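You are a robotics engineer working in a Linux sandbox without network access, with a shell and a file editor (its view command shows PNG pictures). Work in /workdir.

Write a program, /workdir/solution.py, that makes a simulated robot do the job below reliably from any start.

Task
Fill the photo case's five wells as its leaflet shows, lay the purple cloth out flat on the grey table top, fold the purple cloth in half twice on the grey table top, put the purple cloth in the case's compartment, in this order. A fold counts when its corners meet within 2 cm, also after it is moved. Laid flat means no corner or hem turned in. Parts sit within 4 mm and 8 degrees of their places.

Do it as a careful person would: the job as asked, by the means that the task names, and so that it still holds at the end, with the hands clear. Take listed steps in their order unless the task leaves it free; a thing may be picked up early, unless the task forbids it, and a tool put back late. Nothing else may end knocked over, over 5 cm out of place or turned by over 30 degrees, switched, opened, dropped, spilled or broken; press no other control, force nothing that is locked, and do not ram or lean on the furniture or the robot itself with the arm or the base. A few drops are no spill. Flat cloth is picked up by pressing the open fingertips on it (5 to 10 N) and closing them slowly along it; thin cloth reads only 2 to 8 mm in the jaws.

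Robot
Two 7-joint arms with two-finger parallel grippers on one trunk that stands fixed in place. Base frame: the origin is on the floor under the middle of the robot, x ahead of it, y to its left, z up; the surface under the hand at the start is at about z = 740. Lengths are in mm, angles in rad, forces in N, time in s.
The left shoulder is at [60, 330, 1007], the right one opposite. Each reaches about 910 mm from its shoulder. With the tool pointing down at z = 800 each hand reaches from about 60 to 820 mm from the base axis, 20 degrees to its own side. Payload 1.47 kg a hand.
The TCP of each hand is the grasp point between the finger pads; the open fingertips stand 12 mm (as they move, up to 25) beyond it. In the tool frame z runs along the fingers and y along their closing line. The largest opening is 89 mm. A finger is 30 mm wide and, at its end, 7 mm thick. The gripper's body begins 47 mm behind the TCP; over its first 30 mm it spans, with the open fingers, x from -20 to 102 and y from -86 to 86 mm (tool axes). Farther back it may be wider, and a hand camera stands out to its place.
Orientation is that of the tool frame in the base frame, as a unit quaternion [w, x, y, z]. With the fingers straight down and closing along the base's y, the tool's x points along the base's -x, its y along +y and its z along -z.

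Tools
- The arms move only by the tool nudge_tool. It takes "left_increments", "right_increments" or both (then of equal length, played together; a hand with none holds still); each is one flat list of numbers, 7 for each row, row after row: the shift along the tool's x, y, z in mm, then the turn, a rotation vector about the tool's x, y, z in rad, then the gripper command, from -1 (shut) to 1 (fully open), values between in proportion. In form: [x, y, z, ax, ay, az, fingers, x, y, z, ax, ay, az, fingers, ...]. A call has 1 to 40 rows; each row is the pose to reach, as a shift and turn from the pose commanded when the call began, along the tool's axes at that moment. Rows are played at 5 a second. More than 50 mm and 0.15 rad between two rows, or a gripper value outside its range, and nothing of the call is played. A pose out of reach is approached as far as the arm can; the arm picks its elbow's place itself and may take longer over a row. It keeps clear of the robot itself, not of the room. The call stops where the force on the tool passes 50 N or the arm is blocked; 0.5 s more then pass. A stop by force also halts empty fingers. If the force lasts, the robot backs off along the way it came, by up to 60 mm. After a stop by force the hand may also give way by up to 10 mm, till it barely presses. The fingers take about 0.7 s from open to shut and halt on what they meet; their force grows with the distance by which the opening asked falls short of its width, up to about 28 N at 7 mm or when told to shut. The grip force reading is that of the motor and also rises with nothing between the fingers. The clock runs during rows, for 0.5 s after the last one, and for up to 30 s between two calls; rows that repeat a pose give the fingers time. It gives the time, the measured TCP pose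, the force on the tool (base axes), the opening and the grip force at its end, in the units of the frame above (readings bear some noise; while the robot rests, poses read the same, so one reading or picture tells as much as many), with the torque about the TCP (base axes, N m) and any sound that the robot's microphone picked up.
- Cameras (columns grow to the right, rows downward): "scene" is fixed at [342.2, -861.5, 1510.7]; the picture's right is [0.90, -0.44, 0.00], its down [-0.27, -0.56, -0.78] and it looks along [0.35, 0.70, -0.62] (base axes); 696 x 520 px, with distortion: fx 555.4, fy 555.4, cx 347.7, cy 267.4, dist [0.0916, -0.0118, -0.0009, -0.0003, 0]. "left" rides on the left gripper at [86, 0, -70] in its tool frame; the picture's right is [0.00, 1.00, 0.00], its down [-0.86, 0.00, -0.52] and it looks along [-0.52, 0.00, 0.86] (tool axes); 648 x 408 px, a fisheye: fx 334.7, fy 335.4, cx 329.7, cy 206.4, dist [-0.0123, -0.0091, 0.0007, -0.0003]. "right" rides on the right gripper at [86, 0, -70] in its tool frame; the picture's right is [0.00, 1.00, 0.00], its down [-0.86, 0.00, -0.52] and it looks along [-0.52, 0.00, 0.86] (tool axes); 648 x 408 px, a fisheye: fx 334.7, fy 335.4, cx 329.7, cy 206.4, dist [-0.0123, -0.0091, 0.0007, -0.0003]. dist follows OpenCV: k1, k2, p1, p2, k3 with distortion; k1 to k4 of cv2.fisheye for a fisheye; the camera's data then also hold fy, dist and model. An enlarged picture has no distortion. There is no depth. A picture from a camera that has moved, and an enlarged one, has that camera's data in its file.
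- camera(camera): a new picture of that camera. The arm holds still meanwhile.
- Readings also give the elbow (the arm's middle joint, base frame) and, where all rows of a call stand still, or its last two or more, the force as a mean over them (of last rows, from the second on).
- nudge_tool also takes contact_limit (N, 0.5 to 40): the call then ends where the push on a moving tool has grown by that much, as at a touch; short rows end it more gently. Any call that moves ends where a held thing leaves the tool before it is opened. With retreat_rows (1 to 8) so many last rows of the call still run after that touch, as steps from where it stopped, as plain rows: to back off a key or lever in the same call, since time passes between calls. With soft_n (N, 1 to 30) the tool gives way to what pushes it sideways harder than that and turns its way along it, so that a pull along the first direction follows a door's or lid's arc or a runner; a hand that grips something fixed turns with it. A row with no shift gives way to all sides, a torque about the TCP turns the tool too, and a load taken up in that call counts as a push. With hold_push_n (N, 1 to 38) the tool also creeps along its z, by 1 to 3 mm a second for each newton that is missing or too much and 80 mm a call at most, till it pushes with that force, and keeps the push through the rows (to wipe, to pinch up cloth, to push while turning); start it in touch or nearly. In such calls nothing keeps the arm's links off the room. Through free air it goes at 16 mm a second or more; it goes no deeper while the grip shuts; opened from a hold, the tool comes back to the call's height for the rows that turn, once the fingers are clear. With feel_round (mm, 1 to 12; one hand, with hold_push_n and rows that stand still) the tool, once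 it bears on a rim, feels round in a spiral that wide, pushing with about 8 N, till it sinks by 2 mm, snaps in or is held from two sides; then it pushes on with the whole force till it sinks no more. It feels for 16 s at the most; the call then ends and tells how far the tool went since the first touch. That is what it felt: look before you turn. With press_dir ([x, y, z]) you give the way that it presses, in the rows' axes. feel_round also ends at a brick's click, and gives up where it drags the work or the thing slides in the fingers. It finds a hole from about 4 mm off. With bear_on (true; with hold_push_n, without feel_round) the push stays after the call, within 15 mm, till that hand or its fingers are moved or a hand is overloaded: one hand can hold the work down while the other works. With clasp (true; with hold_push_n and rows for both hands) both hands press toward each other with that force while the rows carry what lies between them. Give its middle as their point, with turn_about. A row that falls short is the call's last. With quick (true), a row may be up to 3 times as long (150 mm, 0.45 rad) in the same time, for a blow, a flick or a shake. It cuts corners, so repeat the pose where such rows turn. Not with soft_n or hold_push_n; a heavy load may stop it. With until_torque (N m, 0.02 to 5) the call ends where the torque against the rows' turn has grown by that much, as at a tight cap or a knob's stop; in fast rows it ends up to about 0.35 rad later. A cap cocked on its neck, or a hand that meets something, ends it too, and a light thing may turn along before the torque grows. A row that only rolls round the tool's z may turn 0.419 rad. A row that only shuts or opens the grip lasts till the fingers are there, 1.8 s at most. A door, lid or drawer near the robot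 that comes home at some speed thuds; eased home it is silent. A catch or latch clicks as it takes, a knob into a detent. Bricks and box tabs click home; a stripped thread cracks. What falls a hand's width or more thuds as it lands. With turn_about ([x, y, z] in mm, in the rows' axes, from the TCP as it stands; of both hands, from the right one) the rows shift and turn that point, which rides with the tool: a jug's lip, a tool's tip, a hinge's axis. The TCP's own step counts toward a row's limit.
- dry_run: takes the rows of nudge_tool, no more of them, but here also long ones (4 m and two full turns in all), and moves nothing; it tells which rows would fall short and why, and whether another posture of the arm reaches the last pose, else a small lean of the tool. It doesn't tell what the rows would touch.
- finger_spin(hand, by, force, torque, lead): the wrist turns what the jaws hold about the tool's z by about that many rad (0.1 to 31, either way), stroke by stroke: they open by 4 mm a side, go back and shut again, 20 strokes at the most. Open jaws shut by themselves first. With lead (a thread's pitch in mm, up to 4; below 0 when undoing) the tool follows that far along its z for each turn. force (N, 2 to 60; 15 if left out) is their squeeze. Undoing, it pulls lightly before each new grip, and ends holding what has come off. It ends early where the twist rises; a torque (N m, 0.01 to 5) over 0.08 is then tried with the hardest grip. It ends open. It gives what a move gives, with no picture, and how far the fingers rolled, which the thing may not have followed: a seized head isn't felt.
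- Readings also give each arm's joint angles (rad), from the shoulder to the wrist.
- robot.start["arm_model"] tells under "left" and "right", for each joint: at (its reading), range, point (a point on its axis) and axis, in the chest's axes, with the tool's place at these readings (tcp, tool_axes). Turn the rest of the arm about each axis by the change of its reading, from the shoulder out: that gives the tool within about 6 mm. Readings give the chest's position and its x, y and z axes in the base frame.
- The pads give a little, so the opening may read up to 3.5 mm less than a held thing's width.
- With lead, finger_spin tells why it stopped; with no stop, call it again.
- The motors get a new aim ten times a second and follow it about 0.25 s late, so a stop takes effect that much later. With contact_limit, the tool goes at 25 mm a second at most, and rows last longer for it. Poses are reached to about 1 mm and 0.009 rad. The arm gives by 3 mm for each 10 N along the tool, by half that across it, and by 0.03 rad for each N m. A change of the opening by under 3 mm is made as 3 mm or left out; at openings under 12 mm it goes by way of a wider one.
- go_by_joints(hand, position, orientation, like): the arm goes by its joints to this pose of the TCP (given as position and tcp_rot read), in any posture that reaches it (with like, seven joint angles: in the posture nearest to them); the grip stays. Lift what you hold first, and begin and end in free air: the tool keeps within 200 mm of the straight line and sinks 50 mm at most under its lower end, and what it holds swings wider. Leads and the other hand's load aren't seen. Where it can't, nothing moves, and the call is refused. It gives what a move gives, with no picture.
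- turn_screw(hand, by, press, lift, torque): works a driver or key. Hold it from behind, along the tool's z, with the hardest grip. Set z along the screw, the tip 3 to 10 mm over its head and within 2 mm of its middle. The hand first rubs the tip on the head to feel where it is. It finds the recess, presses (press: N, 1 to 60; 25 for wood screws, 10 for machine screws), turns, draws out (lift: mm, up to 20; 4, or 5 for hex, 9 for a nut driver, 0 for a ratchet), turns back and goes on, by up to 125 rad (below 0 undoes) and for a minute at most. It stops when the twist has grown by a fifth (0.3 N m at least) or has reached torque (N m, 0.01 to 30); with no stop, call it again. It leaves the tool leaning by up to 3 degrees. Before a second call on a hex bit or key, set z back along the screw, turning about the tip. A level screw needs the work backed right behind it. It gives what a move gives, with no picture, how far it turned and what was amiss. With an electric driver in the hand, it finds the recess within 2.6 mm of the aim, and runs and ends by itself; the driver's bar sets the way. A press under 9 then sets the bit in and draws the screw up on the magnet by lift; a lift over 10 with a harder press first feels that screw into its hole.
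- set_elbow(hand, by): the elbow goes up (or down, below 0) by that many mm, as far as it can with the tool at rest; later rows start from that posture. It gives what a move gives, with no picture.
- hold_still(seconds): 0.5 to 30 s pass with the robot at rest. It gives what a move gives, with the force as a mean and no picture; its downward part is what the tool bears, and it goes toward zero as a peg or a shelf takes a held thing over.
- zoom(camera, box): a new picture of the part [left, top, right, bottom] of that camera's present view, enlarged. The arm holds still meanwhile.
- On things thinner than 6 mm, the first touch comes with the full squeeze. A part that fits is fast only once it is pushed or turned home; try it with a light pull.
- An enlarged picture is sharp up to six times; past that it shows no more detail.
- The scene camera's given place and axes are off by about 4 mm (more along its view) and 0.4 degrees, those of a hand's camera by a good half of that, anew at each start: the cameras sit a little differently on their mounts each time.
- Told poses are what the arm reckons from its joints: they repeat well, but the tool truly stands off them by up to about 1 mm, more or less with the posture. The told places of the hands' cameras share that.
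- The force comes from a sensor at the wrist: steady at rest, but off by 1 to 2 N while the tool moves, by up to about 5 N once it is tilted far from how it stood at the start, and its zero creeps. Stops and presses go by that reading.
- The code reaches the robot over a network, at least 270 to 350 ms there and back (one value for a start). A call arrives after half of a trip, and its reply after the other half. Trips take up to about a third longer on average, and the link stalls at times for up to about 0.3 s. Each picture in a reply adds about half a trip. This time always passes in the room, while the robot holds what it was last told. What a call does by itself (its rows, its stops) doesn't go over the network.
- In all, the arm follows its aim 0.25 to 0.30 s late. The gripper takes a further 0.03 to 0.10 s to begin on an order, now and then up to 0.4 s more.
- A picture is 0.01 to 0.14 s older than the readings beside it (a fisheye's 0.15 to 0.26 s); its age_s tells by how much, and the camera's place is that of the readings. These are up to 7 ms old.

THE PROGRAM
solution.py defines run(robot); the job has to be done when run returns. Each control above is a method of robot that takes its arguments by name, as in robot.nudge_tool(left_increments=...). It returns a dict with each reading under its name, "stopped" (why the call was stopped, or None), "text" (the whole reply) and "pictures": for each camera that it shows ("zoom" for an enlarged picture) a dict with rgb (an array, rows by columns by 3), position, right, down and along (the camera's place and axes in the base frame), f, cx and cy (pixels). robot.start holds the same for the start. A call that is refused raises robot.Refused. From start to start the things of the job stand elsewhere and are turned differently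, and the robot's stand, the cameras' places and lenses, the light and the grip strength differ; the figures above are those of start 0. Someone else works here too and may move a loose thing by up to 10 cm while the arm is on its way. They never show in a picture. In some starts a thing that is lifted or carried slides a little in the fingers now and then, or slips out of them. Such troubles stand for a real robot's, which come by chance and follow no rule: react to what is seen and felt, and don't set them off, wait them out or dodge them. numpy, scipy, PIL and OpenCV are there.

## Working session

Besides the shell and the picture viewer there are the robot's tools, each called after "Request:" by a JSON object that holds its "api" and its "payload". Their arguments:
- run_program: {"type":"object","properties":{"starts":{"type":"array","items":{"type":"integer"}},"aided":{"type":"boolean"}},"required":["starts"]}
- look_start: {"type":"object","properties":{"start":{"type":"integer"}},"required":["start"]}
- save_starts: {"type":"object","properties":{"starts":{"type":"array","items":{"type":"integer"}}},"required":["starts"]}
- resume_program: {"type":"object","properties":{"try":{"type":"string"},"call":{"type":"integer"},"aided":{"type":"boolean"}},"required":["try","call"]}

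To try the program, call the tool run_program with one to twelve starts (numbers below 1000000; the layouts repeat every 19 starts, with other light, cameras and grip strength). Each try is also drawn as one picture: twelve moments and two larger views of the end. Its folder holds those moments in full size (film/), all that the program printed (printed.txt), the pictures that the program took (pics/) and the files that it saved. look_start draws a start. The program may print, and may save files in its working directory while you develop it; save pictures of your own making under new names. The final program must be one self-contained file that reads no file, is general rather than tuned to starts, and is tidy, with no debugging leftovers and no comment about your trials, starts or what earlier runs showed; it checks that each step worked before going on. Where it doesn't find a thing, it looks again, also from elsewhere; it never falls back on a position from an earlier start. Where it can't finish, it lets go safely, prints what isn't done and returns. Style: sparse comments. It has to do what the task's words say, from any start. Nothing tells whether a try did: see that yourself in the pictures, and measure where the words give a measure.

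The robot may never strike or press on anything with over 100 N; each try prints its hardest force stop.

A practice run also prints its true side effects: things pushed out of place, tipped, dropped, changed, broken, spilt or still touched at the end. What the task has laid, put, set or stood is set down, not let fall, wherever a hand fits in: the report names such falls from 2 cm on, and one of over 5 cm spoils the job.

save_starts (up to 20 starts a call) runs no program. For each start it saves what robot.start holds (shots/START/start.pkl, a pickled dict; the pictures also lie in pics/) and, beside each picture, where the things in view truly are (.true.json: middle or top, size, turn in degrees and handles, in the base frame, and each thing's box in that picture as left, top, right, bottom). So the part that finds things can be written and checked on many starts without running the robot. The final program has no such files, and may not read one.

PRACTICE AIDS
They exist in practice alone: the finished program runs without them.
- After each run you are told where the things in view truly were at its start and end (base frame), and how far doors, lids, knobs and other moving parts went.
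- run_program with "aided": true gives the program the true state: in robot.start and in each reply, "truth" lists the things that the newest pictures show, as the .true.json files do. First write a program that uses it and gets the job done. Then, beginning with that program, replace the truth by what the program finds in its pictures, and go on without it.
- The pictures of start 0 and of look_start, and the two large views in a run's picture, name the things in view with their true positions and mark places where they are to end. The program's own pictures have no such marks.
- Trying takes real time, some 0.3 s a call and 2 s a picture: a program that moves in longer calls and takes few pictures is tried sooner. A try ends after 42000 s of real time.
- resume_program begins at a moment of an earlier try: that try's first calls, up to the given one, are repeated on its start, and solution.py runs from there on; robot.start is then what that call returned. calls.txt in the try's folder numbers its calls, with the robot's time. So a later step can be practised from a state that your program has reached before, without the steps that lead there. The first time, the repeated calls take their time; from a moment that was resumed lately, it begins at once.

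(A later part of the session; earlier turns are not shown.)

```bash
cd /workdir; cat src/clothplan.py; cat story.py; cat dev.py; cat show.py
```

```text
# ---------------------------------------------------------------- planning the cloth's ways

LEANS = np.array([(0, 90), *product((10, 20, 32, 45, 58), range(0, 360, 30))])
LEAN_AXES = np.array([turn(at(heading(way), 0), angle) @ tool_axes(0) for angle, way in LEANS])
BOTH_TIPS_LEVEL = (LEANS[:, 1] % 180 == 90) & (LEANS[:, 0] < 40)
HOVER = 70.0


def excess(value, scale):
    return (np.maximum(value, 0) / scale) ** 2


def pitch_of(rot, yaw):
    """The hand's lean within the plane of what it pinches; a change of it wrings the cloth."""
    return np.degrees(np.arcsin(rot[..., :2, 2] @ heading(yaw)))


class Grasp:
    """One pinch, or two side by side, by which the cloth is drawn along the heading `ahead`."""

    def __init__(self, ahead, opening, hands, spots, flips, slant=0):
        self.ahead, self.opening, self.hands, self.flips = ahead, opening, hands, flips
        self.start = [(tip, closing + flip, slant * np.sign(flip)) for (tip, closing), flip in zip(spots, flips)]
        tips = np.array([tip[:2] for tip, _ in spots])
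        self.middle, self.span = tips.mean(0), norm(tips[0] - tips[-1])
        self.sides = tuple(np.sign((tips - self.middle) @ heading(ahead + 90)))
        self.staggers, self.pitch_play = [], 20.0

    def frame(self, middle, ahead, height, span=0, slant=0):
        """Each hand's fingertip point, yaw and roll; with a slant the wrist leads and the fingertips trail."""
        return [(at(middle + side * span / 2 * heading(ahead + 90), TABLE_Z + height), ahead + flip, slant * np.sign(flip))
                for side, flip in zip(self.sides, self.flips)]


class Sheet:
    """Cloth that hangs by `hang` from pinches `span` apart and is laid by drawing it over the table, or up over a free edge of `table`."""

    def __init__(self, span, hang, run_up, end_height, slant=0, table=None, tug=0):
        self.span, self.hang, self.end_height, self.slant, self.table = span, hang, end_height, slant, table
        self.tug, self.run, self.top, self.width = tug, hang + run_up + tug, hang + 18, max(span + 42, 170)

    def scraped(self, goal):
        return self.table is not None and goal in (0, 270)

    def lead_in(self, ends, goal):
        """How far behind those ends the cloth is let down."""
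        if self.scraped(goal):
            return (ends - self.table.centre) @ heading(goal) + self.table.half @ np.abs(heading(goal)) + 32
        return np.full(ends.shape[:-1], self.run)

    def carry(self, grasp, middle, ahead, end, goal, span):
        swing, last = wrap(goal - ahead), end - (self.lead_in(end, goal) - 100 * self.scraped(goal)) * heading(goal)
        steps = np.linspace(0, 1, int(abs(swing) / 25) + 2)[1:]
        return [grasp.frame(middle + s * (last - middle), ahead + s * swing, self.top, span) for s in steps]

    def lay(self, grasp, end, goal):
        """The table's edge, or else a shallow glide, sweeps the lower hem backward instead of tucking it under."""
        if self.scraped(goal):
            first = [(self.lead_in(end, goal), height, 4, 0) for height in (self.top, self.hang - 110)]
        else:
            first = [(self.run - 8, self.hang + 8, 4, 0), (self.hang - 15 + self.tug, self.hang - 18, 4, 0.3)]
        return [grasp.frame(end - back * heading(goal), goal, height, self.span - slack, share * self.slant)
                for back, height, slack, share in (*first, (36 + 0.3 * self.tug, 36, 1, 1), (0, self.end_height, 0, 1))]


class Planner:
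    def __init__(self, robot, room):
        self.robot, self.room = robot, room
        self.resting = {hand: Posture(hand, hand.rest()[0], tool_axes(180)).balls for hand in robot.hands}

    def grasps(self, ahead, opening, spots, slant=0):
        """Every way to give the spots (place, closing direction) to the hands."""
        spots = [(at(xy, self.room.ground(xy) + (7.5 if slant else 0)), closing) for xy, closing in spots]
        if max(self.room.table.gap(tip) for tip, _ in spots) > -8:
            return []
        return [Grasp(ahead, opening, hands, spots, flips, slant) for hands in permutations(self.robot.hands, len(spots))
                for flips in product((90, -90), repeat=len(spots))]

    def leans(self, hand, tip, yaw, roll, opening, before, pitch, play):
        """The cheapest postures that put the fingertips there and follow on from the one before, near that pitch if one is given."""
        rots = turn(UP, yaw) @ turn([1, 0, 0], roll) @ LEAN_AXES
        positions = tip + 14 * np.abs(rots[:, 2:, 0]) * UP - tip_length(opening) * rots[..., 2]
        stack = Posture(hand, positions, rots)
        good, costs = stack.ease > 0, excess(LEANS[:, 0], 65) + excess(0.15 - stack.ease, 0.4)
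        if tip[2] < TABLE_Z + 30:
            good &= hand.reaches(positions + HOVER * UP, rots) & (BOTH_TIPS_LEVEL | bool(before and roll))
            if roll and not before:
                good &= hand.reaches(positions - (HOVER + 15) * rots[..., 2], rots)
            costs += LEANS[:, 0] / 40
        if pitch is not None:
            costs += ((pitch_of(rots, yaw) - pitch) / play) ** 2
        if before:
            good &= np.abs(stack.roll - before.roll) < 2.2
            costs += 2 * (1 - rots[..., 2] @ before.rot[:, 2])
        for k in sorted(np.flatnonzero(good), key=costs.__getitem__)[:24]:
            widths = (opening,) if before or roll else (opening, opening / 2, 0)
            if all(self.room.clearance(hand, positions[k] + 6 * UP, rots[k], width) > 4 for width in widths):
                yield costs[k], Posture(hand, positions[k], rots[k])

    def crossed(self, grasp, frame):
        first, second = (tip[:2] for tip, *_ in frame)
        return unit(first - second) @ left_of(unit(first + second)) * np.sign(grasp.hands[0].shoulder[1]) < -0.6

    def apart(self, grasp, pair, starting):
        """Whether the arms stay clear of each other in those postures and, near the table, on the way up from them."""
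        if len(pair) == 1:
            return all(ball_gap(pair[0][1].balls, balls) > 30 for hand, balls in self.resting.items() if hand not in grasp.hands)
        for rises in [(0, 0), (HOVER, HOVER)][:1 + (pair[0][1].position[2] < TABLE_Z + 60)] + grasp.staggers * starting:
            arms = [Posture(hand, posture.position + rise * UP, posture.rot).balls for hand, (_, posture), rise in zip(grasp.hands, pair, rises)]
            if ball_gap(*arms) < 4:
                return False
        return True

    def steer(self, grasp, frames, holding=False, pitches=None):
        """The cost of passing the frames and each hand's poses on the way, or None."""
        total, route = 0.0, {hand: [] for hand in grasp.hands}
        postures = [Posture(hand, hand.pos, hand.rot) if holding else None for hand in grasp.hands]
        kept = pitches or [pitch_of(hand.rot, hand.yaw()) if holding else None for hand in grasp.hands]
        for frame in frames:
            if len(frame) == 2 and self.crossed(grasp, frame):
                return None
            for breadth in (1, 16):
                choices = [list(islice(self.leans(hand, *aim, 10 if aim[2] else 30 if before else grasp.opening, before, pitch, grasp.pitch_play), breadth))
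                           for hand, aim, before, pitch in zip(grasp.hands, frame, postures, kept)]
                ranked = sorted(product(*choices), key=lambda pair: sum(cost for cost, _ in pair))
                best = next((pair for pair in ranked if self.apart(grasp, pair, frame is grasp.start)), None)
                if best:
                    break
            else:
                return None
            total, postures = total + sum(cost for cost, _ in best), [posture for _, posture in best]
            for hand, posture in zip(grasp.hands, postures):
                route[hand].append((posture.position, posture.rot, None))
        needed = [[pitch_of(pose[1], aim[1]) for pose, aim in zip(poses, aims)] for poses, aims in zip(route.values(), zip(*frames))]
        if kept[0] is None and np.ptp(needed, axis=1).max() > 3:
            return self.steer(grasp, frames, pitches=[max(values, key=abs) * 0.9 for values in needed])
        return total, route

    def sites(self, sheet, grasp, lure):
        """For each heading, the best places for the pinches to end: (cost, middle, heading)."""
        room, found = self.room, []
        grid = lattice((230, -250), (860, 480), 5)[:, ::3].reshape(-1, 2)
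        for goal in range(0, 360, 15):
            ahead, across = heading(goal), heading(goal + 90)
            if sum(side * across @ unit(hand.shoulder[:2]) for hand, side in zip(grasp.hands, grasp.sides)) < -0.8:
                continue
            lying, swept = (Box((16 - back) / 2 * ahead, goal, back + 16, sheet.width)
                            for back in (sheet.hang + 16, sheet.run))
            ends = grid[room.table.gap(grid[:, None] + lying.corners()).max(1) < 12]
            spare = [np.min([thing.gap(ends[:, None] + box.outline(4)).min(1) for thing in room.furniture()]
                            + [box.gap(np.vstack([room.case.corners(), room.case.centre]) - ends[:, None]).min(1)], axis=0) for box in (lying, swept)]
            costs = (excess(room.table.gap(ends[:, None] + lying.corners()).max(1) + 22, 18)
                     + excess(32 - spare[0], 22) + excess(8 - spare[0], 4) + excess(15 - spare[1], 30)
                     + lure(ends + lying.centre, goal))
            lead_in = sheet.lead_in(ends, goal)
            starts, near = ends - lead_in[:, None] * ahead, 170 if sheet.scraped(goal) else 255
            costs += excess(lead_in - 32 - sheet.run, 100) if sheet.scraped(goal) else excess(room.table.gap(starts) + 20, 70)
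            for hand, side in zip(grasp.hands, grasp.sides):
                for middles, low, high, scale in ((ends, 255, 680, 70), (starts, near, 700 - 0.3 * sheet.top, 140)):
                    distance = np.linalg.norm(middles + side * sheet.span / 2 * across - hand.shoulder[:2], axis=1)
                    costs += excess(distance - high, scale) + excess(low - distance, 40)
            for _ in range(2 if len(ends) else 0):
                best = costs.argmin()
                found.append((costs[best], ends[best], goal))
                costs[np.linalg.norm(ends - ends[best], axis=1) < 45] = np.inf
        return [site for site in found if site[0] < 40]

    def best_way(self, grasps, sheet, lure, frames, holding=False, fit=None, outlook=None):
        """Of the grasps (cost, grasp) and all sites, the cheapest that the arms can do: (grasp, end, heading, route)."""
        sites, ranked = {}, []
        for cost, grasp in grasps:
            first = (0,) if holding else self.steer(grasp, [grasp.start])
            if first:
                key = frozenset(zip(grasp.hands, grasp.sides))
                if key not in sites:
                    sites[key] = self.sites(sheet, grasp, lure)
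                for price, end, goal in sites[key]:
                    price += excess(abs(wrap(goal - grasp.ahead)), 90) + (outlook(grasp, goal) if outlook else 0)
                    ranked.append((cost + first[0] + price, grasp, end, goal))
        best, solved = (np.inf, None), 0
        for cost, grasp, end, goal in sorted(ranked, key=lambda way: way[0])[:200]:
            if cost > best[0] or solved > 14:
                break
            steered = (fit is None or fit(*end, goal)) and self.steer(grasp, frames(grasp, end, goal), holding)
            if steered:
                best, solved = min(best, (cost + steered[0], (grasp, end, goal, steered[1])), key=lambda way: way[0]), solved + 1
        if best[1]:  # dev
            say("  way", best[0], [(h.side[0], t.round().tolist()[:2], round(y)) for h, (t, y, _) in zip(best[1][0].hands, best[1][0].start)], round(best[1][0].ahead), "->", best[1][1], best[1][2], [[round(pitch_of(p[1], bearing(p[1][:, 1]) - 90)) for p in r] for r in best[1][3].values()])
        return best[1]
"""one line per survey: story.py GLOB"""
import re,glob,sys,numpy as np
for d in sorted(glob.glob('runs/'+sys.argv[1])):
    print('==',d); act=''; n=t=0; T=open(d+'/log.txt').read().split('\n'); out=[]
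    for i,l in enumerate(T):
        m=re.match(r'\[(\d+)\].*real=[\d.]+/(\d+)',l)
        if m: n,t=int(m[1]),int(m[2])//60
        if 'left the tool' in l or 'leaves the tool' in l: act+='!slip'
        if l.startswith('  neat'): act+=l.split()[1][0]+l.split()[2]+'°'
        if l.startswith('  span'): act+='(%d)'%float(l.split()[1])
        if l.startswith('  tidy'): act+='T'+l.split()[1]
        if l.startswith('  iron '): act+='i' if 'True' in l else 'x'
        if l.startswith('  diagonals'): act+='d'
        if l.startswith('  BITE'): act+=' '.join(l.split()[1:4])
        if l.startswith('  PIC'): act+='<'+' '.join(l.split()[1:])+'>'
        if l.startswith('  snag'): act+='!snag'
        if 'REARRANGE' in l: act+='!RE'
        if l.startswith('PHASE'): act+={'PHASE fold the cloth':'F1','PHASE fold the cloth again':'F2','PHASE again':'AGAIN','PHASE smooth':'F1s'}.get(l,'STOW' if 'put' in l else '')
        if l.startswith(('  pinched','  lifted','  scooped','  crease')) and act.startswith(('F2','STOW','T')) or l.startswith('  w ') and act.startswith('F2'): act+=l.split(None,1)[1].replace(' ','')
        if l.startswith(('SUCCESS','STOPPED')): out.append(l)
        if l.startswith('survey'):
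            sh=float(l.split(']')[1].split()[0]); c=T[i+1]; C=np.array(eval(c[8:c.index(']]')+2])); D=eval(c[c.index(' d ')+3:])
            s=f'{n}/{t}m {act} {sh:.0f}'
            if sh>85: s+=' z'+','.join(str(z-741) for z in C[:,2])+f' {D[4]},{D[5]}'
            elif act.startswith('F1'): s+=f' pairs{sorted(D)[:2]}'
            elif act.startswith(('F2','STOW','T')): s+=f' max{max(D)}'
            out.append(s); act=''
    print(' | '.join(out))
"""helpers for experiments"""
import sys,time,pickle,os,json
for _f in open('/workdir/src/ORDER').read().split(): exec(compile(open(f'/workdir/src/{_f}.py').read(),_f+'.py','exec'))
class Spy:
    """logs calls; keeps the truth if there is one"""
    def __init__(s,api):
        Spy.me=s; s._a=api; s.start=dict(api.start); s.Refused=api.Refused; s.n=0; s.truth={}; s.pics=[]; s.state=s.start
        s.no=int(os.getcwd().split('start')[-1]); s0=f'/workdir/v/start{s.no}.pkl'
        if s.start.get('t')==0: pickle.dump(s.start,open(s0,'wb'))
        else:
            s0=pickle.load(open(s0,'rb')); s.start['arm_model']=s0['arm_model']; s.start['pictures']=s0['pictures']
        s.log=open('log.txt','w',buffering=1); s._t(s.start); s.t0=time.time()
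        if 'left_position' not in s.start: s.start.update({k:v for k,v in s.hold_still(seconds=0.5).items() if k!='pictures'})
    def _t(s,r):
        for t in r.get('truth') or []: s.truth[t['name']]=t
    def say(s,*a): print(*a,file=s.log)
    def __getattr__(s,name):
        def call(**kw):
            if time.time()-s.t0>getattr(Spy,'cap',9e9): Spy.cap=9e9; raise GiveUp('CAP')
            t=time.time(); r=getattr(s._a,name)(**kw); s.n+=1; s._t(r)
            opts={k:(len(v)//7 if k.endswith('increments') else np.round(v).tolist() if k=='box' else v) for k,v in kw.items()}
            line=f"[{s.n}] {name} {opts} real={time.time()-t:.1f}/{time.time()-s.t0:.0f}".replace('_increments','').replace("'",'').replace('nudge_tool ','')
            if 'left_position' in r:
                s.state=r
                line+=f" t={r['t']}"
                for h in ('left','right'):
                    if h+'_increments' in kw or kw.get('hand')==h: line+=f" {h[0].upper()}{r[h+'_position']} F{r[h+'_ft_force']} w{r[h+'_width']} q{np.round(r[h+'_joint angles'],1).tolist()}".replace(', ',',')
                extra=[l for l in r['text'].split('\n') if not l.startswith(('left_','right_','t:','chest','left joints','right joints'))]
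                if extra: line+=' !! '+str(extra)[:170]
            elif name=='dry_run': line+=r['text']
            for c,p in r.get('pictures',{}).items():
                side=kw.get('camera'); q=dict(p); q['rgb']=cv2.imencode('.png',p['rgb'])[1]
                q.update(n=s.n,side=side,truth=dict(s.truth),tool=[s.state.get(f'{side}_{k}') for k in ('position','tcp_rot','width')])
                os.makedirs('pk',exist_ok=True); pickle.dump(q,open(f'pk/{s.n:03d}.pkl','wb'))
            s.say(line)
            return r
        return call
    def cloth(s):
        t=s.truth.get('purple cloth')
        if t: s.say('   true',np.int32(t['own_corners']).tolist(),t['lies_open'],t['top_z'],'d',[round(norm(np.subtract(t['own_corners'][i],t['own_corners'][j]))) for i,j in ((0,1),(1,2),(2,3),(3,0),(0,2),(1,3))]); return np.array(t['own_corners'])
def cam_pose(cam_at,yaw,pitch):
    R=tool_axes(yaw,pitch); return np.array(cam_at,float)-R@CAMERA_IN_TOOL,R
def load(f):
    q=pickle.load(open(f,'rb')); q['rgb']=cv2.imdecode(q['rgb'],1); tool=None
    if q['tool'][0] is not None:
        w,x,y,z=q['tool'][1]; tool=(np.array(q['tool'][0]),Rotation.from_quat([x,y,z,w]).as_matrix(),q['tool'][2])
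    v=View(q,tool); v.truth=q['truth']; v.side=q['side']; v.n=q['n']; v.width=q['tool'][2]; return v

def say(*a): print(*[np.round(x,1).tolist() if isinstance(x,(np.ndarray,float)) else x for x in a],file=Spy.me.log if hasattr(Spy,'me') else sys.stdout)
class TrueRoom:
    def __init__(s,x):
        sys.path.insert(0,'/workdir'); T={}
        for c in ['scene','left','right']:
            for t in json.load(open(f'/workdir/shots/{x.no%19}/pics/000_{c}.true.json'))['things']: T[t['name']]=t
        s.table=Box(T['grey table top']['top'],0,787,910); c=T['orange photo case']; s.case=Box(c['centre'],c['yaw']+90,336,216,766); s.cloth=np.array(T['purple cloth']['centre'][:2])
import glob
def views(d): return [load(f) for f in sorted(glob.glob(d+'/pk/*.pkl'))]
"""show.py cols width RUN_start:n ..."""
import sys,pickle,cv2,numpy as np
from sheet import sheet
ims=[]
for a in sys.argv[3:]:
    r,n=a.split(':'); r,s=r.split('_'); q=pickle.load(open(f'runs/{int(r):03d}_start{s}/pk/{int(n):03d}.pkl','rb'))
    im=cv2.imdecode(q['rgb'],1)[:,:,::-1].copy(); cv2.putText(im,a,(5,24),0,.8,(0,0,255),2); ims.append(im)
sheet(ims,'v/a.png',int(sys.argv[1]),int(sys.argv[2]))
```

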